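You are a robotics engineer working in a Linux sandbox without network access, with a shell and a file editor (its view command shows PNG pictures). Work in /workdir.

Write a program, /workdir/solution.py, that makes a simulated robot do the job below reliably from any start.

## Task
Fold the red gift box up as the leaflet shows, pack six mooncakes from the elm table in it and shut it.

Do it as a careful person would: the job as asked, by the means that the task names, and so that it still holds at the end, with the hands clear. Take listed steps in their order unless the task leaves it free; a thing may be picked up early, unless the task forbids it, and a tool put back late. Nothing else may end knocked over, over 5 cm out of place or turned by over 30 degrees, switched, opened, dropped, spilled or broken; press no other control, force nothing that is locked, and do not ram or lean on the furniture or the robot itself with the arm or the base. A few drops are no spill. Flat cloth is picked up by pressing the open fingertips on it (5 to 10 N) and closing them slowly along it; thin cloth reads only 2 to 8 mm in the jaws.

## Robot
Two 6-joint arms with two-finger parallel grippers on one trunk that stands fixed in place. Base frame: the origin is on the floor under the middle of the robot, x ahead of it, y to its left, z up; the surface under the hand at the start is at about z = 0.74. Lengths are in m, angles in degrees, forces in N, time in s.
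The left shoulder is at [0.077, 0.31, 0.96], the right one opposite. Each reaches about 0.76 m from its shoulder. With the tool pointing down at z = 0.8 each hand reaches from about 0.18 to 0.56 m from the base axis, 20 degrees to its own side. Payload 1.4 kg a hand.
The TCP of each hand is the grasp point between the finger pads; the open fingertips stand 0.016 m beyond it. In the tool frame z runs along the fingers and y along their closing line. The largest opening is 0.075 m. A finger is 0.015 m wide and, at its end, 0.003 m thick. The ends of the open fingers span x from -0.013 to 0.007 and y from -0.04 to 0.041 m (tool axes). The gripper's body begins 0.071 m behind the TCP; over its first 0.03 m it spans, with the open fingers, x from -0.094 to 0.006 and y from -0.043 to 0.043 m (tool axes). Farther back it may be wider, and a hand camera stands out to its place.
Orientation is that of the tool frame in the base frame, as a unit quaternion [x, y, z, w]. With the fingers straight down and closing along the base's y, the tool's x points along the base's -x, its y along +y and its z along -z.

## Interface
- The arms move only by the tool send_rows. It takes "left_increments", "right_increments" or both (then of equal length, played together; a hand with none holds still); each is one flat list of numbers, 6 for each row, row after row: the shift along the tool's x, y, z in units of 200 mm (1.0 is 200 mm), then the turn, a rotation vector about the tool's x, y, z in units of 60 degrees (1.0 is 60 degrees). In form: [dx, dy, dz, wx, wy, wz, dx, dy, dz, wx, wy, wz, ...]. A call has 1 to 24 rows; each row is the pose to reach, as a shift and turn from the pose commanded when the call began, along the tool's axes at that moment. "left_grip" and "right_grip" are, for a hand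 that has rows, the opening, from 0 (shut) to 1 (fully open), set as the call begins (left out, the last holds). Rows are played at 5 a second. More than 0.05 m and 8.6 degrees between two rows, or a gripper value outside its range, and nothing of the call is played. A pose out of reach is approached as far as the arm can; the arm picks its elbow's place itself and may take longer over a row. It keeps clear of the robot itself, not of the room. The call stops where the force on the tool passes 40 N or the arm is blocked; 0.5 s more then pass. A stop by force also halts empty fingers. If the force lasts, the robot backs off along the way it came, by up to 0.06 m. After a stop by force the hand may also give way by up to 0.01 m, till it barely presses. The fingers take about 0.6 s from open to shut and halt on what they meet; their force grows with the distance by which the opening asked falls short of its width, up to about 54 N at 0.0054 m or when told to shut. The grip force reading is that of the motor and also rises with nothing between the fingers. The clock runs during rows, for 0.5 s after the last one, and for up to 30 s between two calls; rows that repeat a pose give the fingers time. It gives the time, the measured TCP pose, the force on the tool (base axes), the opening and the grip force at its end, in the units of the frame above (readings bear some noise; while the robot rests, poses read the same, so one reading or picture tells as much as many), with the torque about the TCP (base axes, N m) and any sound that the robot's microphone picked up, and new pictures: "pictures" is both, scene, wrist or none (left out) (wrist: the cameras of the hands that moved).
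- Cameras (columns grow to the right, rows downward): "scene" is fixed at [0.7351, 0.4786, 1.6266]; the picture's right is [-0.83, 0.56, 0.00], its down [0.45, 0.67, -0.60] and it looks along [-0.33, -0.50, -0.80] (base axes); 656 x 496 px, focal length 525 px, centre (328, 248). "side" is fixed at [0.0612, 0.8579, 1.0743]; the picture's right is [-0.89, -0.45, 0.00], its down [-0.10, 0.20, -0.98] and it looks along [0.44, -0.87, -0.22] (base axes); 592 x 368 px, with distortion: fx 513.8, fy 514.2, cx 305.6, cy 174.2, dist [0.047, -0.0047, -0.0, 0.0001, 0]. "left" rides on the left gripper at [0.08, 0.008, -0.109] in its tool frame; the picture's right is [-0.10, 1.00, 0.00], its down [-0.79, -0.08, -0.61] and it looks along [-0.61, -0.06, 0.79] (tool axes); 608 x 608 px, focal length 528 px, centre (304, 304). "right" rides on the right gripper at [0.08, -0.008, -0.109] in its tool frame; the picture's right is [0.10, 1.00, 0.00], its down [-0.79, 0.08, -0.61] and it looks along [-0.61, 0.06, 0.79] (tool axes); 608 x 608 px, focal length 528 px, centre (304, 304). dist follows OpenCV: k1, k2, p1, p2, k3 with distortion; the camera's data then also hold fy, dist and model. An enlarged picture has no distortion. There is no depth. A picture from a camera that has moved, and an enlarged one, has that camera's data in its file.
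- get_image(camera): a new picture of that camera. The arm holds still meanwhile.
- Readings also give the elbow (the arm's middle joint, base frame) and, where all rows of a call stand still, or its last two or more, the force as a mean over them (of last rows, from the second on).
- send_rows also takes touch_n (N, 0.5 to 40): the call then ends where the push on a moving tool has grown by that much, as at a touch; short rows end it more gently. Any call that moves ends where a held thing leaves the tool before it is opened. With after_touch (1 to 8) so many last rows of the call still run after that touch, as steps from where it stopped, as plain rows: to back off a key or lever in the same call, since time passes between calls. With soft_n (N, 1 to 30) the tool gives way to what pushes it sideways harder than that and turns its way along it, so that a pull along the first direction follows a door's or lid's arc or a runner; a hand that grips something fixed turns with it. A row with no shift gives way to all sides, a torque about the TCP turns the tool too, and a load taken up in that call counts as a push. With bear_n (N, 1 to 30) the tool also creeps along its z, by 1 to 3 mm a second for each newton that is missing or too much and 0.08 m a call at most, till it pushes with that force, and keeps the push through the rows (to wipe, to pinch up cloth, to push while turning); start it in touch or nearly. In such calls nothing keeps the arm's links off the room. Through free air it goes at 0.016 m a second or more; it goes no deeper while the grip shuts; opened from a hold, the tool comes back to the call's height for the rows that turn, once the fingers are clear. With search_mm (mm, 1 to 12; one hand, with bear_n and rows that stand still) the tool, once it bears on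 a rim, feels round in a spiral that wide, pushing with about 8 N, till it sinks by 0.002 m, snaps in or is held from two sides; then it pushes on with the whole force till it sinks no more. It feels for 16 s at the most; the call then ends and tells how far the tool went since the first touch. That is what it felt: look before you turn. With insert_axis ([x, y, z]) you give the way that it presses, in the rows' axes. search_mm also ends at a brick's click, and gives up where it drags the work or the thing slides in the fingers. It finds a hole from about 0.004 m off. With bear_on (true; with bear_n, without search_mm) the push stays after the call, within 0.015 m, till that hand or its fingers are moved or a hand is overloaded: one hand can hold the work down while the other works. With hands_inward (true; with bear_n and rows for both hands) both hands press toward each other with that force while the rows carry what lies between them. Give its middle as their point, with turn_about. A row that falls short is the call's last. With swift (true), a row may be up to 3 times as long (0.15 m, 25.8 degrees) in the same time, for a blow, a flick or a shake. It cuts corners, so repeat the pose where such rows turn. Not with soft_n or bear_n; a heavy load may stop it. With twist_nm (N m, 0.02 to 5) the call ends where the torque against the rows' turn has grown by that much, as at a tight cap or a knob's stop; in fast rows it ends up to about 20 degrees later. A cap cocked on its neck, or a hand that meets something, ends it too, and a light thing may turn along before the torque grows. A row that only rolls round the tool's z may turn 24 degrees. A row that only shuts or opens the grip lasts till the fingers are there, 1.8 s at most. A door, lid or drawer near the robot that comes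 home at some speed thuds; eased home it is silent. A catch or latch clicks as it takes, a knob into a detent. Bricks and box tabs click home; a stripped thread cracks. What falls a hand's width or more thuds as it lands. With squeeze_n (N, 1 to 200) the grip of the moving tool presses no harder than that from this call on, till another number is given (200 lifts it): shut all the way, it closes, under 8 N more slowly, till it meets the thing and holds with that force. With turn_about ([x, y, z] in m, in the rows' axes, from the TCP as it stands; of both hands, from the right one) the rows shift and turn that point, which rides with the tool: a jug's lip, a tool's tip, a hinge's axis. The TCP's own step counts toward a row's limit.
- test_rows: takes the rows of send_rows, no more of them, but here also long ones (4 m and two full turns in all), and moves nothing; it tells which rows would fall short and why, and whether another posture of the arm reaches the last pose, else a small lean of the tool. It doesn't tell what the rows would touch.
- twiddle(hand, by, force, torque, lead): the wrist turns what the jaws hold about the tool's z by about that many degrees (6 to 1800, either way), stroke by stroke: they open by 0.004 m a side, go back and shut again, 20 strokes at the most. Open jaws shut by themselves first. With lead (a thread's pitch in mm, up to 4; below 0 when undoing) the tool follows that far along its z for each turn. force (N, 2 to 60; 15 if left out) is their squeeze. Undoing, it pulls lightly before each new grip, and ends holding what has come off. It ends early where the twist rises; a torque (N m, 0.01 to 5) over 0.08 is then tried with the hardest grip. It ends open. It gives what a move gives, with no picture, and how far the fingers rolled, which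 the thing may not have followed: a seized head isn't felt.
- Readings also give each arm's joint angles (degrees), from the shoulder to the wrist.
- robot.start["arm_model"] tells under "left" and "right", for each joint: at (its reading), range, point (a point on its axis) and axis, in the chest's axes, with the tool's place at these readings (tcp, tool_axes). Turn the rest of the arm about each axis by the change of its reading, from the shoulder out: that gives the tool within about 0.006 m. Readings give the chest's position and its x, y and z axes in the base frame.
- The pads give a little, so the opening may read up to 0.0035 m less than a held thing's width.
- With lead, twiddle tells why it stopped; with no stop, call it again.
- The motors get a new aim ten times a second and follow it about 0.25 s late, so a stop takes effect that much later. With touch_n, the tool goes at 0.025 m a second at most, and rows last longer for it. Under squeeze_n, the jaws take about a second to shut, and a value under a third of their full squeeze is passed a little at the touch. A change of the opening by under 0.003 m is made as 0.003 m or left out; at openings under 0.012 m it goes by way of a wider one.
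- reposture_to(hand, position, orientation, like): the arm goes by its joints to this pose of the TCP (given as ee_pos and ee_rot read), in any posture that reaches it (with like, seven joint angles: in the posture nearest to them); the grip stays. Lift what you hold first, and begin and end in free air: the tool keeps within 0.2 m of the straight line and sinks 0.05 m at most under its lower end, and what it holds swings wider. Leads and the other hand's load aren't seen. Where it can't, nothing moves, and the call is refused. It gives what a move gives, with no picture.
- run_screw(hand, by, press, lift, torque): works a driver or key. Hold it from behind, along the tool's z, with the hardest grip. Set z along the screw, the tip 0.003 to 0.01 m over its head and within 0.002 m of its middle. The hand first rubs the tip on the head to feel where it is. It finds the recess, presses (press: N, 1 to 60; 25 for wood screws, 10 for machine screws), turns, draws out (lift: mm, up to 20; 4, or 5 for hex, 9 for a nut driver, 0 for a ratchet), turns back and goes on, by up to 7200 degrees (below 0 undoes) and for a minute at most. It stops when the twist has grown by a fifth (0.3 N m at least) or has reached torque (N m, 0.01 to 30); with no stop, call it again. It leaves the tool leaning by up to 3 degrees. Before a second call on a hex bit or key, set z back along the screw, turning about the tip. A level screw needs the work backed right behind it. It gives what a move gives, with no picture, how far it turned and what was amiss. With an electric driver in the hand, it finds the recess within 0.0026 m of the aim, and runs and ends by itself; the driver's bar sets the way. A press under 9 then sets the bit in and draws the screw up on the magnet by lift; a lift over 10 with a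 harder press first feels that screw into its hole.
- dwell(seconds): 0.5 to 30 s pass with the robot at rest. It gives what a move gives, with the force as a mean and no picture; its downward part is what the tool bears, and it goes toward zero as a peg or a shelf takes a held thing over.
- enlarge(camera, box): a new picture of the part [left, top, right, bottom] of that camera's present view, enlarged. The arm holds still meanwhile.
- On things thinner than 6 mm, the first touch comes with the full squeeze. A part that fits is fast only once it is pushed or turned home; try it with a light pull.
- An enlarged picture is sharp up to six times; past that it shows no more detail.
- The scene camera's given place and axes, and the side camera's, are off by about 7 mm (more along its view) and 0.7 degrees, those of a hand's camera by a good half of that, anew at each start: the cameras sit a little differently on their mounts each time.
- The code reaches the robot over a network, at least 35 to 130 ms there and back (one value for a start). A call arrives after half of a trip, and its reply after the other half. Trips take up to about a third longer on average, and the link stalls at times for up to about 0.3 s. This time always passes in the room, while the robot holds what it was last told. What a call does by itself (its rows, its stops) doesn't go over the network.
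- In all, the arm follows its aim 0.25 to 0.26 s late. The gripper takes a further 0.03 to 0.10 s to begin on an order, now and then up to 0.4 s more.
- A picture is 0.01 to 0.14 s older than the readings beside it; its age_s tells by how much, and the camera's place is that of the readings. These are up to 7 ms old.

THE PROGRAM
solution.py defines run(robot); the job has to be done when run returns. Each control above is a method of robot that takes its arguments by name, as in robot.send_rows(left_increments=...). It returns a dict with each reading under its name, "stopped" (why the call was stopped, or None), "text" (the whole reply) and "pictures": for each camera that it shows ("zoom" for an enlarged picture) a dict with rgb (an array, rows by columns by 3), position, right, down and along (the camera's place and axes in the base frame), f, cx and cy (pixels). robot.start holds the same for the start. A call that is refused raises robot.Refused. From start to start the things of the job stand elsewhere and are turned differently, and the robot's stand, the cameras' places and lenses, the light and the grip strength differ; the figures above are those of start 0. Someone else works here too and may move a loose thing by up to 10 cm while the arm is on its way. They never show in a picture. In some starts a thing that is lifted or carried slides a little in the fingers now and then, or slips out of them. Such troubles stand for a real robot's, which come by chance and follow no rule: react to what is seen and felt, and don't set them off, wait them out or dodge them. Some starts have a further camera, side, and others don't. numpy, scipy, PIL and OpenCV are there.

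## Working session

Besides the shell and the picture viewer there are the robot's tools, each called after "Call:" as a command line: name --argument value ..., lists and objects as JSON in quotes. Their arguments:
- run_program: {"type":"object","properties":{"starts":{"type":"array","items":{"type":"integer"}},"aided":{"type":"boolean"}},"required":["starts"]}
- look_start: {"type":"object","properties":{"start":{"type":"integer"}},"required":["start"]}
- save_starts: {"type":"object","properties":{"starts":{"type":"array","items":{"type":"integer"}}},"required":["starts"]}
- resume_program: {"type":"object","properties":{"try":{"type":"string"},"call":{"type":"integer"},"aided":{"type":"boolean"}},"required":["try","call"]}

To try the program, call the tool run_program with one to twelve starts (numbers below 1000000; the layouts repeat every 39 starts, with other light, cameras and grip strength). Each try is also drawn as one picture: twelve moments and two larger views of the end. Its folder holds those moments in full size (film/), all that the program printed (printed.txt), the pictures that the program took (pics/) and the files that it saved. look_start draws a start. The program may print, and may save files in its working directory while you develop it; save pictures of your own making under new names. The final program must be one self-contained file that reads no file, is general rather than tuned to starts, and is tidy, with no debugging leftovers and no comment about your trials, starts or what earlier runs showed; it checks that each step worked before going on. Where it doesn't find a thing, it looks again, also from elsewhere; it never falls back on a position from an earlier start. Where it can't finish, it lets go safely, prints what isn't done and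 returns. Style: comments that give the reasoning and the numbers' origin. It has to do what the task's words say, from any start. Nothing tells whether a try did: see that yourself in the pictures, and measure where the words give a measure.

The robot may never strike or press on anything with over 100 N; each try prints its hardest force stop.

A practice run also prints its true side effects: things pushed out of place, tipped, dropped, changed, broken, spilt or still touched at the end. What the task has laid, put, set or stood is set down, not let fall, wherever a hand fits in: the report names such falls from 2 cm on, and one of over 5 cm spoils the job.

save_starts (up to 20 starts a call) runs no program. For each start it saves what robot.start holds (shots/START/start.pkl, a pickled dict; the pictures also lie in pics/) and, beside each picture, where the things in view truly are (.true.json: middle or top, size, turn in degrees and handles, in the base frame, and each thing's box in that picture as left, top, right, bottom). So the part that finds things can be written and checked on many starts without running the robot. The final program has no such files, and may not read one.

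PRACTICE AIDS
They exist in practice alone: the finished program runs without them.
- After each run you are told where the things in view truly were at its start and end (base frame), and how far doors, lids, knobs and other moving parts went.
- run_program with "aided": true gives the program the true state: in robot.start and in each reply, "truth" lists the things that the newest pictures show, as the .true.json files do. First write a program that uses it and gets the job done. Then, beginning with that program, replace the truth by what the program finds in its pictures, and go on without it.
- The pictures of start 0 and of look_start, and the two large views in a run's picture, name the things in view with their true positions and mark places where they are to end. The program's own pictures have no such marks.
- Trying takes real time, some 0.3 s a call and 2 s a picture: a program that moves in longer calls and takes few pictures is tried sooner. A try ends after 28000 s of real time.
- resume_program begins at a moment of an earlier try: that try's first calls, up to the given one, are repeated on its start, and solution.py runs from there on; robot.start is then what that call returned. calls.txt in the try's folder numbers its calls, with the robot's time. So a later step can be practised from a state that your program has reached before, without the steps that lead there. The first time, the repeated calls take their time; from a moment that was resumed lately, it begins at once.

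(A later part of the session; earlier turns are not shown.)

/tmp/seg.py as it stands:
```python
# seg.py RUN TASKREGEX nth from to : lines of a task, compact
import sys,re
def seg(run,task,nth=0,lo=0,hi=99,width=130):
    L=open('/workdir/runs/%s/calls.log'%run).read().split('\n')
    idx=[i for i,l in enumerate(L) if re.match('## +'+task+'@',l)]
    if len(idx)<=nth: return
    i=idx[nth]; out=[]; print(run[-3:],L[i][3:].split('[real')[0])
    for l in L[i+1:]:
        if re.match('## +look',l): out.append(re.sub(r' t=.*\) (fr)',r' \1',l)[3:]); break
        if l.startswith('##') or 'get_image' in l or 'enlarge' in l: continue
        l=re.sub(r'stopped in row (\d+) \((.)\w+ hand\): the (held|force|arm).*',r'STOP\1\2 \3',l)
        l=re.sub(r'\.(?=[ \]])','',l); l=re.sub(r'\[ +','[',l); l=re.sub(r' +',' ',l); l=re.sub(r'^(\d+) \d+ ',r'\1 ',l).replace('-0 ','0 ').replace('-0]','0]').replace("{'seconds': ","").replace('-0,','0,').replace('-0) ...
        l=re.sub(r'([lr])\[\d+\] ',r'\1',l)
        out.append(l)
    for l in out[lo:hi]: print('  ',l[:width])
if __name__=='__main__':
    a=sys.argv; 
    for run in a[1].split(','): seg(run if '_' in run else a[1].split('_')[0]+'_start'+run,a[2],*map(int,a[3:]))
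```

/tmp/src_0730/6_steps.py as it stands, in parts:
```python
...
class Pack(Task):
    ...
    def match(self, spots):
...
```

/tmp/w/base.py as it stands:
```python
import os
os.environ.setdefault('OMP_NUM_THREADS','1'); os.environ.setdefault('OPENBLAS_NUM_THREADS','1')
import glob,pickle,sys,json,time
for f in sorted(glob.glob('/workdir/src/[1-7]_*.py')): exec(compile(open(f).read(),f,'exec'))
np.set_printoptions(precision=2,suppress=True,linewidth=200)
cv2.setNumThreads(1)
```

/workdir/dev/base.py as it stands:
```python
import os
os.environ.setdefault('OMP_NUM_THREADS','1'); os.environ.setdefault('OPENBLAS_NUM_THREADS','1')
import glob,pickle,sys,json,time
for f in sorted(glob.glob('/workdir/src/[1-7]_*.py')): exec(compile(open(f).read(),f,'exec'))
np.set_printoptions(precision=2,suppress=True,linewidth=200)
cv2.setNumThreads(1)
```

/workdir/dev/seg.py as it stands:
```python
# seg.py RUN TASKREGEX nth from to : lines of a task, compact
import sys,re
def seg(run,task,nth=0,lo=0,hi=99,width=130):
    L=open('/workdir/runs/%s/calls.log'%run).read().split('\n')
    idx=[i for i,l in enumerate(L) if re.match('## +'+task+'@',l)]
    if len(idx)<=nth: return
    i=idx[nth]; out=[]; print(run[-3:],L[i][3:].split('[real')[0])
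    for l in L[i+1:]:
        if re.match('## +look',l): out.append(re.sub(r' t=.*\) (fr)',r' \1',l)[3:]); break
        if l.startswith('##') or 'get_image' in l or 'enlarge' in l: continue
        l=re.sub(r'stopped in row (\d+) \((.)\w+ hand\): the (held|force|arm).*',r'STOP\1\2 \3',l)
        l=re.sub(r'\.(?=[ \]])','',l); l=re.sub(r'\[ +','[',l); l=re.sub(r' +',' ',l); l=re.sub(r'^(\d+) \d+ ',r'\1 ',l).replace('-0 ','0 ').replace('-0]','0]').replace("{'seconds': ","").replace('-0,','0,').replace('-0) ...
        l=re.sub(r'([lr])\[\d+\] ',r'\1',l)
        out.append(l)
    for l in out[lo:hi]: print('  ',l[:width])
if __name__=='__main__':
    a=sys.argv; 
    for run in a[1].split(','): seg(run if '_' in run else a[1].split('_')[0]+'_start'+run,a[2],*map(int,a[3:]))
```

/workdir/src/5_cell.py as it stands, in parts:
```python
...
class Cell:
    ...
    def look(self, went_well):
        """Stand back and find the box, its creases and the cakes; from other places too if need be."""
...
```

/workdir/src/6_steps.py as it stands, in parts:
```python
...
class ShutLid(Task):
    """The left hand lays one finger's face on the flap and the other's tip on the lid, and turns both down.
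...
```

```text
truly, at the start (base frame, m): red gift box middle [0.468, 0.003, 0.741], turned -156.0 degrees; mooncake middle [0.564, 0.232, 0.753], turned -17.0 degrees; red gift box inside top [0.469, 0.001, 0.743], turned -156.0 degrees; mooncake middle [0.476, 0.268, 0.753], turned -36.0 degrees; mooncake middle [0.603, -0.332, 0.753], turned 7.0 degrees; mooncake middle [0.479, -0.339, 0.753], turned -27.0 degrees; mooncake middle [0.362, 0.231, 0.753], turned -105.0 degrees; mooncake middle [0.393, -0.289, 0.753], turned -99.0 degrees; red gift box right front ear middle [0.322, 0.043, 0.741], turned to 0.0 degrees (shut 90.0, open 0.0); red gift box inner wall middle [0.41, 0.132, 0.741], turned to 0.0 degrees (shut 90.0, open 0.0); red gift box wall top middle [0.42, 0.111, 0.741], turned to -0.0 degrees (shut 90.0, open 0.0); red gift box front wall middle [0.429, 0.089, 0.741], turned to -0.0 degrees (shut 90.0, open 0.0); red gift box right side middle [0.361, -0.045, 0.741], turned to 0.0 degrees (shut 90.0, open 0.0); red gift box right back ear middle [0.4, -0.131, 0.741], turned to 0.0 degrees (shut 90.0, open 0.0); red gift box left front ear middle [0.535, 0.138, 0.741], turned to 0.0 degrees (shut 90.0, open 0.0); red gift box right lid wing middle [0.446, -0.212, 0.741], turned to 0.0 degrees (shut 90.0, open 0.0)
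truly, at the end (base frame, m): red gift box middle [0.432, 0.064, 0.741], turned 158.0 degrees; mooncake middle [0.369, 0.054, 0.756], turned -97.0 degrees; red gift box inside top [0.431, 0.062, 0.743], turned 158.0 degrees; mooncake middle [0.472, 0.01, 0.756], turned -61.0 degrees; mooncake middle [0.494, 0.065, 0.756], turned 175.0 degrees; mooncake middle [0.425, 0.025, 0.756], turned -44.0 degrees; mooncake middle [0.44, 0.084, 0.756], turned 37.0 degrees; mooncake middle [0.389, 0.108, 0.756], turned 49.0 degrees; red gift box right front ear middle [0.393, 0.156, 0.762], turned to 89.5 degrees (shut 90.0, open 0.0); red gift box right side middle [0.342, 0.1, 0.762], turned to 89.6 degrees (shut 90.0, open 0.0); red gift box right lid wing middle [0.344, 0.095, 0.764], turned to 87.3 degrees (shut 90.0, open 0.0); red gift box wall top middle [0.459, 0.13, 0.783], turned to 82.3 degrees (shut 90.0, open 0.0); red gift box front wall middle [0.46, 0.133, 0.762], turned to 89.3 degrees (shut 90.0, open 0.0); red gift box inner wall middle [0.457, 0.126, 0.763], turned to 96.6 degrees (shut 90.0, open 0.0); red gift box lid flap middle [0.456, 0.122, 0.76], turned to 86.1 degrees (shut 90.0, open 0.0); red gift box right back ear middle [0.337, 0.027, 0.762], turned to 92.0 degrees (shut 90.0, open 0.0)
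truly, parts that move: red gift box right front ear turns from 90 (shut) to 0 (open) degrees: 0 at the start, -18.3 to 147 on the way, 89.5 at the end; red gift box inner wall turns from 90 (shut) to 0 (open) degrees: 0 at the start, -0.1 to 110.7 on the way, 96.6 at the end; red gift box wall top turns from 90 (shut) to 0 (open) degrees: -0 at the start, -0.1 to 114.6 on the way, 82.3 at the end; red gift box front wall turns from 90 (shut) to 0 (open) degrees: -0 at the start, -0 to 91 on the way, 89.3 at the end; red gift box right side turns from 90 (shut) to 0 (open) degrees: 0 at the start, 0 to 144.2 on the way, 89.6 at the end; red gift box right back ear turns from 90 (shut) to 0 (open) degrees: 0 at the start, -18.7 to 145.5 on the way, 92 at the end; red gift box left front ear turns from 90 (shut) to 0 (open) degrees: 0 at the start, -27.3 to 135.6 on the way, 89.5 at the end; red gift box right lid wing turns from 90 (shut) to 0 (open) degrees: 0 at the start, 0 to 143.5 on the way, 87.3 at the end
RollFront: the tabs haven't clicked
RollFront: the tabs haven't clicked
RollFront: stopped in row 2 (left hand): the force on the tool passed its limit at 40 N (the readings are from after the stop); the commanded pose is now the measured one
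```

```bash
cd /workdir; for s in 92 100; do grep -A3 "^RollFront\|^CreaseRim\|^uN\|^uF" runs/099_start$s/out.txt | grep -v "^--" | cut -c1-170; echo; done | head -70; python3 dev/seg.py 099_start92 RollFront 0 0 50 150
```

```text
CreaseRim@205 0.83 left (12, -0.018, 30, -1) (0.04, 0, 180, 0)  [real 475 cpu 25]
  look@236 t=452 v3 1.6s B(0.421,0.020,169) fr20 ri67 sN83 sF88 feN86 feF87 beN87 beF86 | err(10,2,0.5)   cakes 6+0
RollFront@236 0.71 left (0, -1) (0.058, 42, 270, 0)  [real 551 cpu 27]
   call 263 stopped in row 2 (left hand): the held thing left the tool; the commanded pose is now the measured one  
  TROUBLE@278 the tabs haven't clicked in ['do:1945']
  look@286 t=530 v3 0.8s B(0.420,0.019,168) fr90 ri71 in106 sN89 sF88 feN90 feF90 beN87 beF86 | err(10,1,0.3) feN-9  cakes 6+0
RollFront@286 0.63 left (20, -1) (0.058, 42, 270, 0)  [real 641 cpu 29]
   call 307 stopped in row 2 (left hand): the held thing left the tool; the commanded pose is now the measured one  
   call 309 stopped in row 2 (left hand): the held thing left the tool; the commanded pose is now the measured one  
  TROUBLE@324 the tabs haven't clicked in ['do:1945']
RollFront@332 0.52 left (20, -1) (0.058, 42, 300, 0)  [real 738 cpu 30]
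   call 352 stopped in row 2 (left hand): the held thing left the tool; the commanded pose is now the measured one  
   call 355 stopped in row 2 (left hand): the held thing left the tool; the commanded pose is now the measured one  
  TROUBLE@370 the tabs haven't clicked in ['do:1945']
RollFront@389 0.54 left (0, -1) (0.058, 30, 270, 180)  [real 849 cpu 35]
  TROUBLE@425 the tabs haven't clicked in ['do:1945']
  look@433 t=774 v3 1.6s B(0.454,0.028,195) fr52 ri60 in58 sN87 sF88 feN86 feF87 beN87 beF86 | err(10,-4,0.1)   cakes 6+0
RollFront@433 0.52 left (0, -1) (0.058, 30, 270, 180)  [real 938 cpu 38]
   call 454 stopped in row 3 (left hand): the held thing left the tool; the commanded pose is now the measured one  
   call 455 stopped in row 1 (left hand): the held thing left the tool; the commanded pose is now the measured one  
  TROUBLE@471 the tabs haven't clicked in ['do:1945']

CreaseRim@174 0.72 left (12, -0.018, 30, -1) (0.04, 0, 180, 0)  [real 448 cpu 24]
  look@205 t=425 v3 1.7s B(0.422,-0.002,172) fr19 ri67 sN85 sF83 feN87 feF80 beN86 beF87 | err(7,2,-0.6) in+17 ri-14 VISION FAIL cakes 6+0
RollFront@205 0.78 left (20, -1) (0.058, 42, 270, 0)  [real 522 cpu 26]
   call 221 stopped in row 2 (left hand): the held thing left the tool; the commanded pose is now the measured one  
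   call 224 stopped in row 3 (left hand): the held thing left the tool; the commanded pose is now the measured one  
   call 227 stopped in row 2 (left hand): the held thing left the tool; the commanded pose is now the measured one  
RollFront@259 0.64 left (0, -1) (0.058, 42, 270, 0)  [real 633 cpu 29]
   call 281 stopped in row 2 (left hand): the held thing left the tool; the commanded pose is now the measured one  
  TROUBLE@296 the tabs haven't clicked in ['do:1945']
  look@304 t=587 v3 1.6s B(0.421,-0.006,173) fr90 ri70 in108 sN88 sF88 feN90 feF90 beN86 beF87 | err(7,2,-0.1)  STALE? in=54 VISION FAIL cakes 6+0
RollFront@315 0.63 left (0, -1) (0.058, 30, 270, 180)  [real 747 cpu 33]
   call 336 stopped in row 3 (left hand): the held thing left the tool; the commanded pose is now the measured one  
   call 338 stopped in row 2 (left hand): the held thing left the tool; the commanded pose is now the measured one  
   call 346 stopped in row 2 (left hand): the force on the tool passed its limit at 40 N (the readings are from after the   
RollFront@354 0.43 left (0, -1) (0.058, 30, 270, 180)  [real 827 cpu 34]
   call 376 stopped in row 2 (left hand): the held thing left the tool; the commanded pose is now the measured one  
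   call 384   click, click
  look@391 t=735 v3 0.8s B(0.420,-0.003,187) fr89 ri81 in98 sN88 sF88 feN90 feF90 beN86 beF87 | err(7,0,0.2)   cakes 6+0

t92 RollFront@236 0.71 left (0, -1) (0.058, 42, 270, 0)  
   237 l[3 -152 79] w45 F[3 1 0] r[0 57 77] w60 F[0 0 0] B(-10,-2,-1) 
   239 r[1 58 2] w60 F[-1 -1 15] B(-11,-3,-1) 
   241 l[-1 -126 28] w45 F[-2 -1 -1] B(-11,-3,-1) ri69 fr27 
   242 l[-2 -61 47] w45 F[-1 -7 0] B(-10,-1,-1) ri65 fr91 feF92 feN100 
   243 l[-2 -57 43] w45 F[-1 -5 1] B(-10,-1,-1) 
   244 l[-2 -58 42] w42 F[-1 -5 2] B(-10,-1,-1) ri67 
   245 l[-2 -55 36] w42 F[0 -5 3] B(-10,-1,-1) ri81 in4 
   246 l[-2 -57 35] w38 F[-1 -5 3] B(-10,-1,-1) ri84 
   247 l[-2 -55 31] w38 F[-1 -6 4] B(-10,-1,-1) ri93 in8 
   248 l[-2 -56 30] w35 F[-3 -5 6] B(-11,0,-1) ri96 feN97 
   249 l[-2 -56 27] w35 F[3 -5 9] B(-11,0,-1) ri98 in14 
   250 l[-2 -56 26] w33 F[-1 -5 10] B(-11,0,-1) in16 feN96 
   251 l[-2 -57 20] w32 F[0 -6 10] B(-11,0,-1) in26 
   252 l[0 -57 0] w32 F[2 -4 10] B(-11,0,-1) in45 feN93 
   253 l[-1 -57 1] w32 F[-1 -4 6] B(-11,0,-1) feF90 
   254 l[-1 -58 2] w32 F[2 -3 1] B(-11,0,-1) feN91 
   255 l[-1 -61 2] w26 F[1 -4 1] B(-11,0,-1) in56 
   256 l[-1 -62 3] w26 F[-1 -1 -1] B(-11,0,-1) 
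   257 l[0 -65 3] w21 F[6 -2 0] B(-11,0,-1) in74 fr88 ri88 
   258 l[0 -64 3] w21 F[1 -2 -1] B(-11,0,-1) 
   259 l[0 -64 3] w21 F[1 -3 -1] B(-11,0,-1) 
   260 l[0 -64 3] w21 F[2 -1 0] B(-11,0,-1) 
   261 l[0 -64 3] w21 F[2 -1 -1] B(-11,0,-1) 
   262 l[-1 -67 3] w21 F[0 0 -1] B(-11,0,-1) in76 
   263 l[-1 -69 6] w13 F[-1 0 1] B(-11,0,-1) in104 ri70 STOP2l held
   264 l[-1 -69 5] w13 F[-1 0 2] r[0 61 2] w60 F[-1 -3 15] B(-11,0,-1) 
   265 l[0 -69 16] w13 F[-5 1 -4] B(-11,1,-1 t3) ba3 
   266 l[0 -69 17] w11 F[-2 1 -4] B(-11,1,-1 t3) in106 
   267 l[0 -70 11] w11 F[-1 0 -1] B(-11,1,-1 t1) ba1 
   268 l[0 -71 7] w11 F[1 0 5] B(-11,1,-1) 
   269 l[0 -71 5] w11 F[-1 0 9] B(-11,1,-1) 
   270 l[0 -71 1] w11 F[-1 0 12] B(-11,1,-1) 
   271 l[0 -70 3] w14 F[1 0 0] B(-11,1,-1) 
   272 l[2 -71 22] w26 F[0 0 -1] B(-11,1,-1) 
   273 l[2 -70 73] w26 F[-3 1 -1] B(-11,1,-1) 
   274 l[0 -68 59] w0 F[0 0 1] B(-11,1,-1) 
   275 l[-2 -69 41] w0 F[0 0 17] B(-11,1,-1) 
   276 dwell 1} fr90 ri70 in106 feN90 feF90 beN87 beF86
   277 l[1 -68 71] w0 F[-2 2 -1] B(-11,1,-1) 
   278 r[4 65 65] w60 F[0 -1 -2] B(-10,1,-1) 
   279 l[2 -69 71] w24 F[-1 -1 -1] B(-10,1,-1) 
   280 l[1 -69 127] w24 F[1 0 -1] B(-10,1,-1) sN89 
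   281 r[6 70 61] w68 F[-1 0 0] B(-10,1,-1) 
   282 r[6 106 103] w68 F[-2 -1 -1] B(-10,1,-1) 
   283 l[204 -193 245] w75 F[0 0 0] r[105 296 242] w75 F[-1 -1 1] B(-10,1,-1) 
     look@286 fr90 ri71 in106 sN89 sF88 feN90 feF90 beN87 beF86 | err(10,1,0.3) feN-9  cakes 6+0
```

```bash
cd /workdir; cat > /tmp/lk.py <<'E'
import re,sys,glob
for run in sys.argv[1:]:
  for d in sorted(glob.glob('/workdir/runs/%s*'%run)):
    L=open(d+'/calls.log').read().split('\n'); idx=[i for i,l in enumerate(L) if re.match(r'## (RollFront|LockFront)@',l)]
    for i in idx:
        j=next(k for k in range(i+1,len(L)) if re.match(r'##\s+look@',L[k]) or k==len(L)-1)
        out=[];on='Lock' in L[i]; st={}
        for l in L[i+1:j]:
            m=re.match(r'(\d+) \d+ l\[\d+\] \[\s*(\S+)\s+(\S+)\s+(\S+)\s*\] w(\d+) F\[\s*(\S+)\s+(\S+)\s+(\S+)\s*\](.*)',l)
            if not m: continue
            w=int(m[5]); rest=m[9]
            if w<=16: on=True
            if on and w>22 and out and not ('Lock' in L[i] and len(out)<3): break
            if on:
                tag=''.join(re.findall(r' (t\d+)\)',rest)+re.findall(r'\b((?:ri|in)\d+)',rest))+('*CLICK' if 'click' in rest else '')+('!40' if '40 N' in rest else '')
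                out.append('z%.0f/w%d/F%.0f%s'%(float(m[4]),w,float(m[8]),tag and ':'+tag))
        clicked=any('click,' in l for l in L[i:j])
        print(d.split('start')[1],L[i][3:16],re.search(r'\(.*?\)',L[i])[0],'OK ' if clicked else 'no ',' '.join(out[-11:]))
E
python3 /tmp/lk.py 099; echo; python3 /tmp/lk.py 098 095 | grep Lock
```

```text
100 RollFront@205 (20, -1) no  z7/w15/F-0:t1in96ri74 z7/w15/F0:t1 z19/w15/F-4:t5in98 z19/w14/F-3:t5 z17/w14/F-1:t4 z6/w14/F1:in100ri72 z4/w14/F8 z3/w14/F11 z5/w14/F1
100 RollFront@259 (0, -1) no  z3/w13/F-1:in108ri70 z3/w13/F1 z21/w13/F-0 z22/w10/F-0 z20/w10/F4 z19/w10/F9 z19/w10/F16 z14/w10/F18 z9/w14/F-1
100 RollFront@315 (0, -1) no  z4/w13/F0:in105ri70 z4/w13/F-0 z24/w13/F0 z24/w11/F1 z23/w11/F4 z22/w11/F10 z18/w11/F13 z12/w11/F17 z5/w14/F0:!40
100 RollFront@354 (0, -1) OK  z4/w13/F0:in108ri70 z4/w13/F0 z21/w13/F-1 z22/w9/F-0:in111 z21/w9/F4 z20/w9/F10 z19/w9/F14 z18/w9/F18:ri72in108 z13/w14/F-1:in98ri81*CLICK
112 RollFront@208 (20, -1) OK  z6/w13/F1:in98ri81*CLICK z6/w13/F-1 z26/w13/F-1 z26/w9/F0 z25/w14/F-0
80 RollFront@218 (20, -1) no  z6/w13/F0:in108ri70 z6/w13/F0 z24/w13/F-1 z24/w10/F0 z23/w10/F5 z21/w10/F9 z20/w10/F14 z16/w10/F17 z12/w14/F0
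80 RollFront@267 (20, -1) OK  z6/w12/F-0:in106ri70 z6/w12/F1 z16/w12/F-5:t4 z16/w12/F1:t4 z12/w10/F1:t3in108 z5/w9/F2:in110 z3/w9/F7:ri72 z2/w9/F10:in105ri75 z5/w14/F2:in101ri80
83 RollFront@201 (20, -1) OK  z10/w12/F-1:t1in105ri70 z5/w19/F2 z5/w19/F1 z5/w13/F1 z22/w13/F-0 z22/w11/F0 z21/w11/F5 z20/w9/F9:in108 z19/w9/F16 z17/w9/F21:ri81in99*CLICK z6/w14/F0:in96!40
87 RollFront@279 (20, -1) no  z7/w13/F1:in108ri70 z6/w13/F1 z24/w13/F-0 z25/w10/F-0 z23/w10/F5 z22/w10/F10 z20/w10/F14 z15/w10/F16 z5/w14/F2:!40
87 RollFront@320 (20, -1) OK  z5/w11/F1:in107ri70 z24/w14/F-1 z24/w9/F0:in110 z23/w9/F4 z21/w9/F7:ri76in104 z19/w9/F14:ri80in100*CLICK z15/w14/F-0:in98
91 RollFront@228 (20, -1) no  z7/w13/F0:in108ri70 z6/w13/F1 z24/w13/F-0 z24/w10/F-1 z23/w10/F3 z22/w10/F9 z18/w10/F12 z12/w10/F14 z9/w14/F0
91 RollFront@279 (20, -1) OK  z6/w13/F1 z26/w13/F-0 z26/w9/F-1:in111 z25/w9/F4 z23/w9/F10 z22/w9/F14 z21/w9/F18:ri76in104 z19/w14/F-1:in98ri81*CLICK
92 RollFront@236 (0, -1) no  z6/w13/F1:in104ri70 z5/w13/F2 z16/w13/F-4:t3 z17/w11/F-4:t3in106 z11/w11/F-1:t1 z7/w11/F5 z5/w11/F9 z1/w11/F12 z3/w14/F-0
92 RollFront@286 (20, -1) no  z5/w12/F0:in105ri70 z5/w12/F0 z24/w12/F-1 z24/w10/F-0 z23/w10/F3 z21/w10/F9 z16/w10/F12 z10/w11/F12 z6/w14/F-0
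92 RollFront@332 (20, -1) no  z5/w13/F0:in104ri70 z5/w13/F-1 z14/w13/F-5:t3 z14/w13/F-1:t3 z12/w11/F-0:t3in106 z5/w11/F-0 z3/w11/F7 z1/w11/F10 z4/w14/F2
92 RollFront@389 (0, -1) no  z3/w13/F-0:in103ri71 z15/w13/F-3:t4 z15/w13/F-4:t5 z11/w13/F-1:t3 z3/w13/F3 z1/w13/F8 z-1/w13/F11 z2/w13/F1
92 RollFront@433 (0, -1) no  z3/w14/F-1:in102ri71 z16/w14/F-4:t5 z16/w13/F-2:t5 z11/w13/F-1:t3 z2/w13/F3 z1/w13/F8 z-1/w13/F12 z2/w13/F1
94 RollFront@227 (20, -1) no  z6/w13/F0:in108ri70 z6/w13/F0 z24/w13/F-1 z24/w10/F0 z24/w10/F4 z23/w10/F10 z19/w10/F12 z12/w10/F14 z7/w15/F-1
94 RollFront@275 (20, -1) OK  z6/w14/F-0 z24/w13/F0 z24/w9/F0 z24/w14/F0
95 RollFront@216 (20, -1) OK  z6/w13/F1:in108ri70 z6/w13/F-1 z23/w13/F-1 z24/w9/F0:in111 z23/w9/F4 z23/w9/F11 z22/w9/F16 z21/w9/F21:ri73in108 z18/w14/F-0:in98ri80*CLICK

79 LockFront@295 (0, -1, 0) OK  z76/w26/F1 z27/w26/F1 z25/w9/F1:in110 z24/w9/F5 z23/w9/F12:ri74in106 z22/w9/F17 z22/w9/F21 z17/w14/F-0:in100ri79
82 LockFront@223 (0, -1, 0) OK  z77/w26/F0 z27/w26/F-0 z26/w9/F-0:in111 z25/w9/F5 z23/w9/F10:ri78in103 z22/w9/F16:ri80in100*CLICK z20/w14/F-2:in98
84 LockFront@228 (0, -1, 0) no  z81/w26/F-1 z82/w34/F0 z137/w34/F-1
84 LockFront@236 (0, -1, 0.05) no  z78/w26/F0 z42/w26/F8:in45ri78 z42/w21/F9 z42/w19/F16:t1 z41/w19/F20:t1ri79 z19/w16/F16:t59in49ri71 z15/w15/F22:t70 z18/w14/F3:t66in42ri70
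84 LockFront@257 (20, -1, 0) no  z78/w26/F-0 z32/w26/F1 z31/w3/F1:in29ri50 z22/w3/F3:in36ri54 z22/w3/F9:in38 z21/w3/F14:in46ri45 z8/w3/F11:in51ri39 z8/w14/F0:in39ri49
88 LockFront@298 (0, -1, 0) no  z78/w26/F0 z29/w26/F-0 z28/w10/F1 z26/w10/F7 z24/w10/F11 z16/w11/F13 z8/w11/F15 z10/w14/F1
88 LockFront@319 (0, -1, 0.05) OK  z79/w26/F-1 z25/w26/F1 z23/w9/F-0:in111 z22/w9/F6 z21/w9/F10:ri79in101 z20/w9/F15:*CLICK z12/w14/F-1:in99
89 LockFront@228 (0, -1, 0) OK  z75/w26/F-1 z29/w26/F0 z25/w9/F1:in111 z24/w9/F4 z22/w9/F9:ri75in105 z19/w9/F13:ri80in100*CLICK z15/w14/F1:in99
40 LockFront@274 (0, -1, 0.05) OK  z76/w26/F0 z29/w26/F-0 z27/w9/F0:in110 z26/w9/F6 z25/w9/F12:ri76in105 z24/w9/F16 z20/w14/F-0:ri78in101
42 LockFront@226 (0, -1, 0) OK  z77/w26/F-0 z27/w26/F0 z26/w9/F-0:in110 z25/w9/F6 z23/w9/F12:ri78in103 z22/w9/F17 z16/w14/F-1:in100ri79
43 LockFront@248 (0, -1, 0) OK  z75/w26/F1 z31/w26/F0 z28/w9/F0:in110 z27/w9/F6:ri74in107 z26/w9/F10:ri76in105 z24/w10/F15:ri81in100*CLICK z19/w14/F-1:in98
51 LockFront@321 (0, -1, 0) no  z76/w26/F-0 z29/w26/F-0 z28/w9/F0:in110 z27/w9/F5 z26/w9/F11 z25/w9/F17 z24/w14/F0:t1ri75in95
51 LockFront@373 (0, -1, 0.05) no  z77/w26/F1 z28/w26/F-0 z27/w9/F-0:in111 z26/w9/F6 z25/w9/F11 z24/w9/F17 z19/w14/F-0:t1in97ri74
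51 LockFront@423 (0, -1, -0.05) OK  z79/w26/F-0 z27/w26/F1 z25/w9/F0:in110 z24/w9/F6 z22/w9/F12:ri76in105 z20/w9/F18:ri81in100*CLICK z15/w14/F0
54 LockFront@218 (0, -1, 0) OK  z79/w26/F-0 z27/w26/F-0 z25/w10/F0 z24/w9/F6 z22/w9/F10 z13/w9/F13:in98ri82*CLICK z10/w14/F0:in96
66 LockFront@235 (0, -1, 0) no  z75/w26/F-0 z29/w26/F-0 z27/w9/F-0:in111 z26/w9/F6 z25/w9/F12 z24/w9/F16:ri73in107 z21/w14/F-1:ri70
66 LockFront@255 (0, -1, 0.05) OK  z80/w26/F1 z26/w26/F1 z24/w9/F1:in110 z23/w9/F6 z22/w9/F11:ri75in105 z21/w9/F17:ri81in100*CLICK z15/w14/F0
75 LockFront@271 (0, -1, 0) OK  z77/w26/F1 z28/w26/F-0 z25/w9/F1:in102 z24/w9/F5 z22/w9/F11 z21/w9/F16:ri80*CLICK z14/w14/F-0:in99
```

```bash
cd /workdir; grep -A8 "^ShutLid" runs/099_start87/out.txt | cut -c1-200 | head -40; python3 dev/seg.py 099_start87 ShutLid 0 0 30 170; python3 dev/seg.py 099_start87 ShutLid 1 0 30 170
```

```text
ShutLid@547 0.53 left (0, -1) (55, -35, 1)  [real 1165 cpu 84]
   call 551 stopped in row 1 (left hand): the held thing left the tool; the commanded pose is now the measured one  
   call 552 stopped in row 2 (left hand): the held thing left the tool; the commanded pose is now the measured one  
   call 557 stopped in row 7 (left hand): the held thing left the tool; the commanded pose is now the measured one  
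   call 561 stopped in row 4 (left hand): the held thing left the tool; the commanded pose is now the measured one  
  TROUBLE@564 the box isn't where it was in ['do:2146', 'g:2690', 'g:2674']
  look@572 t=1023 v3 2.8s B(0.412,0.128,186) fr89 ri91 in88 ba58 li26 fl73 sN89 sF89 feN90 feF90 beN87 beF87 wN85 wF86 | err(11,1,-0.2) ri-11 li-5 in+11  cakes 0+6
ShutLid@572 0.55 left (0, -1) (55, -35, 1)  [real 1242 cpu 87]
  look@598 t=1079 v3 1.0s B(0.421,0.117,190) fr89 ri92 in87 ba9 li29 fl59 sN89 sF89 feN90 feF90 beN87 beF87 wN82 wF86 | err(11,1,-0.0) ri-12 in+12 STALE? fl=101 VISION FAIL cakes 0+6
ShutLid@598 0.57 left (0, -1) (55, -35, 1)  [real 1319 cpu 89]
  TROUBLE@611 the box isn't where it was in ['do:2146', 'g:2690', 'g:2674']
  look@619 t=1121 v3 3.7s B(0.410,0.205,190) fr89 ri92 in87 ba32 li45 fl66 sN89 sF89 feN90 feF90 beN86 beF87 wN80 wF86 | err(11,0,-0.2) ri-12 in+12  cakes 0+6
  look@623 t=1129 v3 1.0s B(0.410,0.205,190) fr89 ri92 in87 ba32 li45 fl66 sN89 sF89 feN90 feF90 beN86 beF87 wN80 wF86 | err(11,0,-0.2) ri-12 in+12  cakes 0+6
ShutLid@623 -0.15 left (20, -1) (45, 0, 1)  [real 1398 cpu 101]
  look@649 t=1184 v3 2.6s B(0.401,0.256,186) fr89 ri92 in87 ba44 li36 fl59 sN89 sF89 feN90 feF90 beN87 beF87 wN79 wF86 | err(10,1,0.2) ri-12  cakes 0+6
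ShutLid@649 0.53 left (0, -1) (45, -35, 1)  [real 1472 cpu 104]
  look@675 t=1239 v3 3.0s B(0.407,0.304,178) fr89 ri92 in87 ba36 li33 fl59 sN89 sF89 feN90 feF90 beN87 beF87 wN77 wF81 | err(10,2,-0.3)   cakes 0+6
  look@679 t=1246 v3 0.9s B(0.407,0.304,178) fr89 ri92 in87 ba36 li33 fl59 sN89 sF89 feN90 feF90 beN87 beF87 wN77 wF81 | err(10,2,-0.3)   cakes 0+6
END
[sim 1246 calls 679 real 1565 cpu 110 rss 433]
t87 ShutLid@547 0.53 left (0, -1) (55, -35, 1)  
   548 l[0 -83 78] w20 F[-1 0 0] r[1 284 64] w0 F[0 0 0] B(-11,-1,0) 
   550 l[0 -72 26] w20 F[-1 2 5] B(-12,-1,1) 
   551 r[-1 279 62] w0 F[0 0 -1] B(-12,-9,2 t4) ri89 in90 li10 STOP1l held
   552 l[3 -87 13] w20 F[0 0 0] r[-1 265 55] w0 F[-2 0 -3] B(-14,-20,4 t10) STOP2l held
   553 l[3 -86 12] w20 F[-1 -1 4] r[-3 226 43] w0 F[0 1 1] B(-14,-20,4 t10) 
   554 l[4 -84 13] w22 F[1 -5 5] r[-3 76 57] w0 F[2 7 4] B(-14,-19,4 t7) ba57 li14 
   555 l[4 -83 13] w22 F[1 -5 6] r[-2 53 61] w0 F[2 5 4] B(-14,-19,4 t6) ba91 beN91 
   556 dwell 4} fr89 ri90 in88 ba91 li15 feN90 feF90 beN91
   557 l[7 -84 11] w20 F[0 0 0] r[0 94 87] w0 F[-1 1 0] B(-10,-18,1 t11) in88 ri91 li12 ba44 STOP7l held
   558 l[5 -86 10] w21 F[0 -1 4] r[7 15 90] w0 F[3 5 6] B(-14,-22,3 t10) li50 ba91 
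   559 dwell 4} fr89 ri91 in88 ba91 li50 feN90 feF90 beN91
   560 l[5 -86 13] w27 F[-1 -1 -3] B(-14,-23,3) li47 
   561 l[1 -110 57] w25 F[-1 0 0] B(-11,-36,1) li40 STOP4l held
   562 l[1 -106 139] w25 F[1 -1 -3] B(-11,-36,1) fl68 beF90 
   563 l[-3 -77 140] w70 F[0 -5 0] B(-15,-41,2) li24 fl127 
   565 l[-3 -77 140] w74 F[1 -4 0] B(-15,-41,2) fl131 
   566 l[-1 -58 202] w75 F[1 0 -1] B(-15,-69,1) li27 fl73 ba70 beN88 beF88 
   567 r[1 21 86] w24 F[-1 0 1] B(-15,-69,1) li29 ba74 
   568 r[35 50 123] w24 F[-3 -2 -1] B(-15,-69,0) ba58 
   569 l[142 -137 309] w75 F[-1 0 1] r[191 291 240] w74 F[0 0 -1] B(-15,-69,0) li26 
     look@572 fr89 ri91 in88 ba58 li26 fl73 sN89 sF89 feN90 feF90 beN87 beF87 wN85 wF86 | err(11,1,-0.2) ri-11 li-5 in+11  cakes 0+6
t87 ShutLid@572 0.55 left (0, -1) (55, -35, 1)  
   573 l[-2 -79 80] w20 F[0 0 0] r[1 174 199] w0 F[0 0 0] B(-11,-1,0) sF89 
   575 l[1 -78 26] w20 F[-1 2 6] B(-12,-5,0 t8) 
   576 r[-10 152 157] w0 F[1 1 4] B(-13,-8,1) fl84 li34 
   577 l[-2 -73 27] w20 F[0 -5 8] r[-26 30 146] w0 F[5 8 13] B(-21,-7,5) fl87 li83 
   578 dwell 4} fr89 ri92 in87 li81 fl87 feN90 feF90 wF86
   579 l[-2 -75 25] w20 F[-1 0 7] r[11 17 72] w0 F[1 0 0] B(-20,-7,4) ba11 
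   580 dwell 4} fr89 ri92 in87 ba11 sN89 feN90 feF90 beN87
   581 l[3 -72 29] w26 F[0 0 -1] B(-19,-6,5) 
   582 l[1 -105 139] w26 F[-2 0 -1] B(-19,-6,5) 
   583 l[1 -56 141] w70 F[1 -1 0] B(-19,-6,5) 
   585 l[0 -59 70] w70 F[0 0 0] B(-19,-6,5) 
   586 r[0 105 30] w0 F[0 1 1] B(-19,-6,5) ba0 li24 wN83 
   587 r[0 73 34] w0 F[0 1 0] B(-19,-6,5) ba4 li27 
   588 l[-1 -28 65] w70 F[2 -2 1] r[0 73 34] w0 F[0 1 1] B(-19,-6,5) 
   589 l[-7 17 65] w70 F[0 0 0] r[13 47 50] w0 F[0 0 -3] B(-19,-6,5) ba7 li29 
   590 l[-3 9 52] w70 F[-1 0 0] r[13 47 49] w0 F[0 0 0] B(-19,-6,5) 
   591 l[0 2 39] w70 F[0 0 1] r[13 47 49] w0 F[0 1 0] B(-19,-6,5) 
   592 l[2 -34 32] w70 F[0 0 3] r[2 66 37] w0 F[-1 0 -1] B(-19,-6,5) 
   593 dwell 3} fr89 ri92 in87 ba6 sN89 feN90 feF90 beN87
   594 l[1 -32 105] w70 F[0 0 -1] r[-2 117 91] w0 F[-1 0 0] B(-20,10,4) ba9 fl59 
   595 l[86 -62 238] w75 F[-1 1 0] r[187 360 239] w75 F[0 0 0] B(-20,10,4) 
     look@598 fr89 ri92 in87 ba9 li29 fl59 sN89 sF89 feN90 feF90 beN87 beF87 wN82 wF86 | err(11,1,-0.0) ri-12 in+12 STALE? fl=101 VISION FAIL cakes 0+6
```

```bash
cd /workdir; cat > /tmp/sl.py <<'E'
import re,sys,glob
for run in sys.argv[1:]:
  for d in sorted(glob.glob('/workdir/runs/%s*'%run)):
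    L=open(d+'/calls.log').read().split('\n'); idx=[i for i,l in enumerate(L) if re.match(r'## ShutLid@',l)][:1]
    for i in idx:
        j=next(k for k in range(i+1,len(L)) if re.match(r'##\s+look@',L[k]) or k==len(L)-1)
        out=[]
        for l in L[i+1:j]:
            m=re.match(r'(\d+) \d+ l\[\d+\] \[\s*(\S+)\s+(\S+)\s+(\S+)\s*\] w(\d+) F\[\s*(\S+)\s+(\S+)\s+(\S+)\s*\](.*)B\((.*?)\)(.*)',l)
            if l.startswith('## glance'): out.append('G'+re.search(r'err\(.*?\)',l)[0][3:])
            if not m: continue
            b=m[10].split(','); out.append('%.0f,%.0f/%.0f,%.0f/B%s%s%s'%(*map(float,(m[3],m[4],m[7],m[8])),b[1],''.join(re.findall(r't\d+',m[10])),''.join(re.findall(r' (li\d+|fl\d+)',m[11]))))
        print(d.split('start')[1],L[i].split('left')[1][:22],' '.join(out[1:-2]))
E
python3 /tmp/sl.py 099; python3 /tmp/sl.py 098 | cut -c1-130
```

```text
100  (35, -1) (55, 0, 1)   G(8,5,-0.4) -72,29/-0,8/B-5 -68,29/-5,9/B-5li37 -68,30/-6,9/B-5li47 -71,28/-1,9/B-5li53 -70,32/-0,0/B-4 -105,139/0,-1/B-4 -55,140/-1,-1/B-4 G(8,3,-0.3) -58,78/-1,2/B-3li72 -34,68/-2,2/B-4li74 -18,70/-8,4/B-5li76fl103 -21,60/-6,4/B-5li82 -23,46/-7,5/B-5li90 -29,45/-0,11/B-5li93fl87
112  (35, -1) (45, 0, 1)   G(7,3,-0.4) -74,26/0,9/B-6 -71,26/-5,8/B-6li29 -71,27/-6,9/B-6li36 -73,26/0,7/B-6li52 -72,31/-0,-1/B-6 -106,139/1,-1/B-6 -57,142/0,1/B-6 G(8,3,-0.3) -55,75/0,1/B-3li73 -33,69/-1,1/B-4fl72 -19,70/-8,4/B-4fl103 -22,60/-7,5/B-4li81 -23,46/-7,4/B-4li89 -29,45/-1,9/B-4li94fl86
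80  (20, -1) (55, 0, 1)   G(15,-0,0.2) -76,25/1,7/B-6li15 -72,27/-6,7/B-6li27 -72,27/-5,7/B-6 -74,26/-1,8/B-6li50 -72,27/0,-1/B-6 -106,138/-0,-2/B-6 -54,142/0,-1/B-6 G(14,1,-0.5) -59,74/-0,1/B-1li73 -34,68/-1,1/B-1fl72 -18,70/-7,4/B-2fl105 -21,58/-5,4/B-2li80 -22,44/-5,2/B-2li88 -31,44/1,3/B-2li92fl88
83  (35, -1) (55, 0, 1)   G(2,4,-0.7) -76,30/-0,5/B-3t12 -70,27/-5,8/B-7li21 -70,27/-6,8/B-7li24 -72,27/-1,9/B-7li53 -71,28/-1,-1/B-6 -103,142/-1,-1/B-6 -55,141/-1,-0/B-6 G(5,4,-0.1) -57,78/-0,3/B-4li72 -33,70/-3,1/B-5 -17,71/-6,4/B-5li77fl102 -19,61/-5,3/B-5li82 -22,46/-7,4/B-5li90 -28,46/-0,9/B-5li94fl86
87  (0, -1) (55, -35, 1)  G(12,1,-0.5) -72,26/2,5/B-1 -87,13/0,0/B-20t10 -86,12/-1,4/B-20t10 -84,13/-5,5/B-19t7li14 -83,13/-5,6/B-19t6 -84,11/-0,-0/B-18t11li12 -86,10/-1,4/B-22t10li50 -86,13/-1,-3/B-23li47 -110,57/0,-0/B-36li40 -106,139/-1,-3/B-36fl68 -77,140/-5,0/B-41li24fl127 G(16,40,-1.5) -77,140/-4,0/B-41fl131
91  (35, -1) (55, 0, 1)   G(13,3,0.0) -71,29/0,9/B-3 -67,30/-6,7/B-3li21 -67,30/-4,8/B-3 -70,28/-0,7/B-3li54 -69,32/0,0/B-3 -106,139/1,-1/B-3 -56,142/0,0/B-3 G(13,2,0.4) -58,75/-0,3/B-2li74 -33,67/-2,2/B-4 -19,69/-7,4/B-4li79fl99 -22,58/-7,5/B-4li85 -23,45/-6,6/B-4li91 -29,45/0,8/B-4li94fl86
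94  (35, -1) (55, 0, 1)   G(2,-0,0.4) -73,30/-0,9/B0 -70,30/-5,9/B0li20 -69,30/-8,8/B0li18 -72,29/1,8/B0li55 -70,29/0,-0/B0 -105,140/0,-2/B0 -56,142/-1,-0/B0 G(1,-1,0.5) -57,74/1,1/B1li74 -34,68/-1,1/B-0 -18,71/-7,3/B-0li78fl100 -22,59/-7,6/B-0li84 -24,45/-6,4/B-0li91 -30,46/-0,10/B-0li94fl86
95  (35, -1) (55, 0, 1)   G(0,3,0.1) -72,30/-1,8/B-3 -68,30/-4,9/B-3li21 -67,30/-7,9/B-3li26 -70,29/-0,8/B-3li55 -70,30/-2,-1/B-3 -106,142/-1,-1/B-3 -57,143/-0,-0/B-3 G(-0,3,0.1) -58,77/-0,2/B-3li73 -34,70/-2,0/B-4 -18,71/-8,4/B-4li76fl102 -21,60/-6,6/B-4li83 -23,46/-7,4/B-4li90 -29,46/0,8/B-4li94fl86
79  (35, -1) (55, 0, 1)   G(8,-0,-0.3) -72,28/-1,8/B0 -68,29/-6,8/B0li24 -68,29/-6,8/B0li30 -71,28/-1,9/B0li54 -97,51/3,1/B-2 -107
82  (-20, -1) (55, -35, 1 G(9,-1,-0.2) -76,27/-2,9/B-3li14 -78,26/-2,11/B-6 -77,27/-7,12/B-6li22 -77,27/-9,10/B-6 -76,25/-1,8/B-5l
83  (35, -1) (55, 0, 1)   G(3,4,-0.0) -72,30/0,8/B-4 -69,30/-5,10/B-4li26 -68,30/-6,8/B-4li33 -71,29/-2,7/B-4li53 -103,50/1,1/B-10
84  (35, -1) (55, 0, 1)   G(0,1,-0.6) -76,27/-3,10/B-6li13 -82,27/-7,11/B-15li24 -80,28/-8,9/B-14 -81,27/-4,9/B-13li47 -101,47/2,1
88  (35, -1) (55, 0, 1)   G(4,1,-1.1) -74,30/1,5/B-1 -69,30/-6,9/B-1li22 -69,30/-5,8/B-1li24 -71,29/-1,8/B-1li53 -97,45/1,-2/B-2 -
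89  (0, -1) (55, -35, 1)  G(7,1,-0.4) -72,27/1,6/B-2 -68,28/-5,7/B-2li20 -68,28/-5,7/B-2 -70,26/1,6/B-2li53 -71,26/1,6/B-2li58 -96
```

```bash
cd /workdir; python3 dev/replay.py 099_start87 572; python3 - <<'E'
import cv2
a=cv2.imread('/workdir/view/a.png'); cv2.imwrite('/workdir/view/a.png',cv2.resize(a,None,fx=.7,fy=.7,interpolation=cv2.INTER_AREA))
E
```

```text
572 ShutLid before fr89 ri80 in99 ba90 li58 fl69 sN88 sF88 feN90 feF90 beN89 beF88 wN84 wF86 
 after fr89 ri80 in99 ba52 li21 fl76 sN88 sF88 feN90 feF90 beN88 beF89 wN85 wF86 
 truth fr89 ri91 in88 ba58 li26 fl73 sN89 sF89 feN90 feF90 beN87 beF87 wN85 wF86
```

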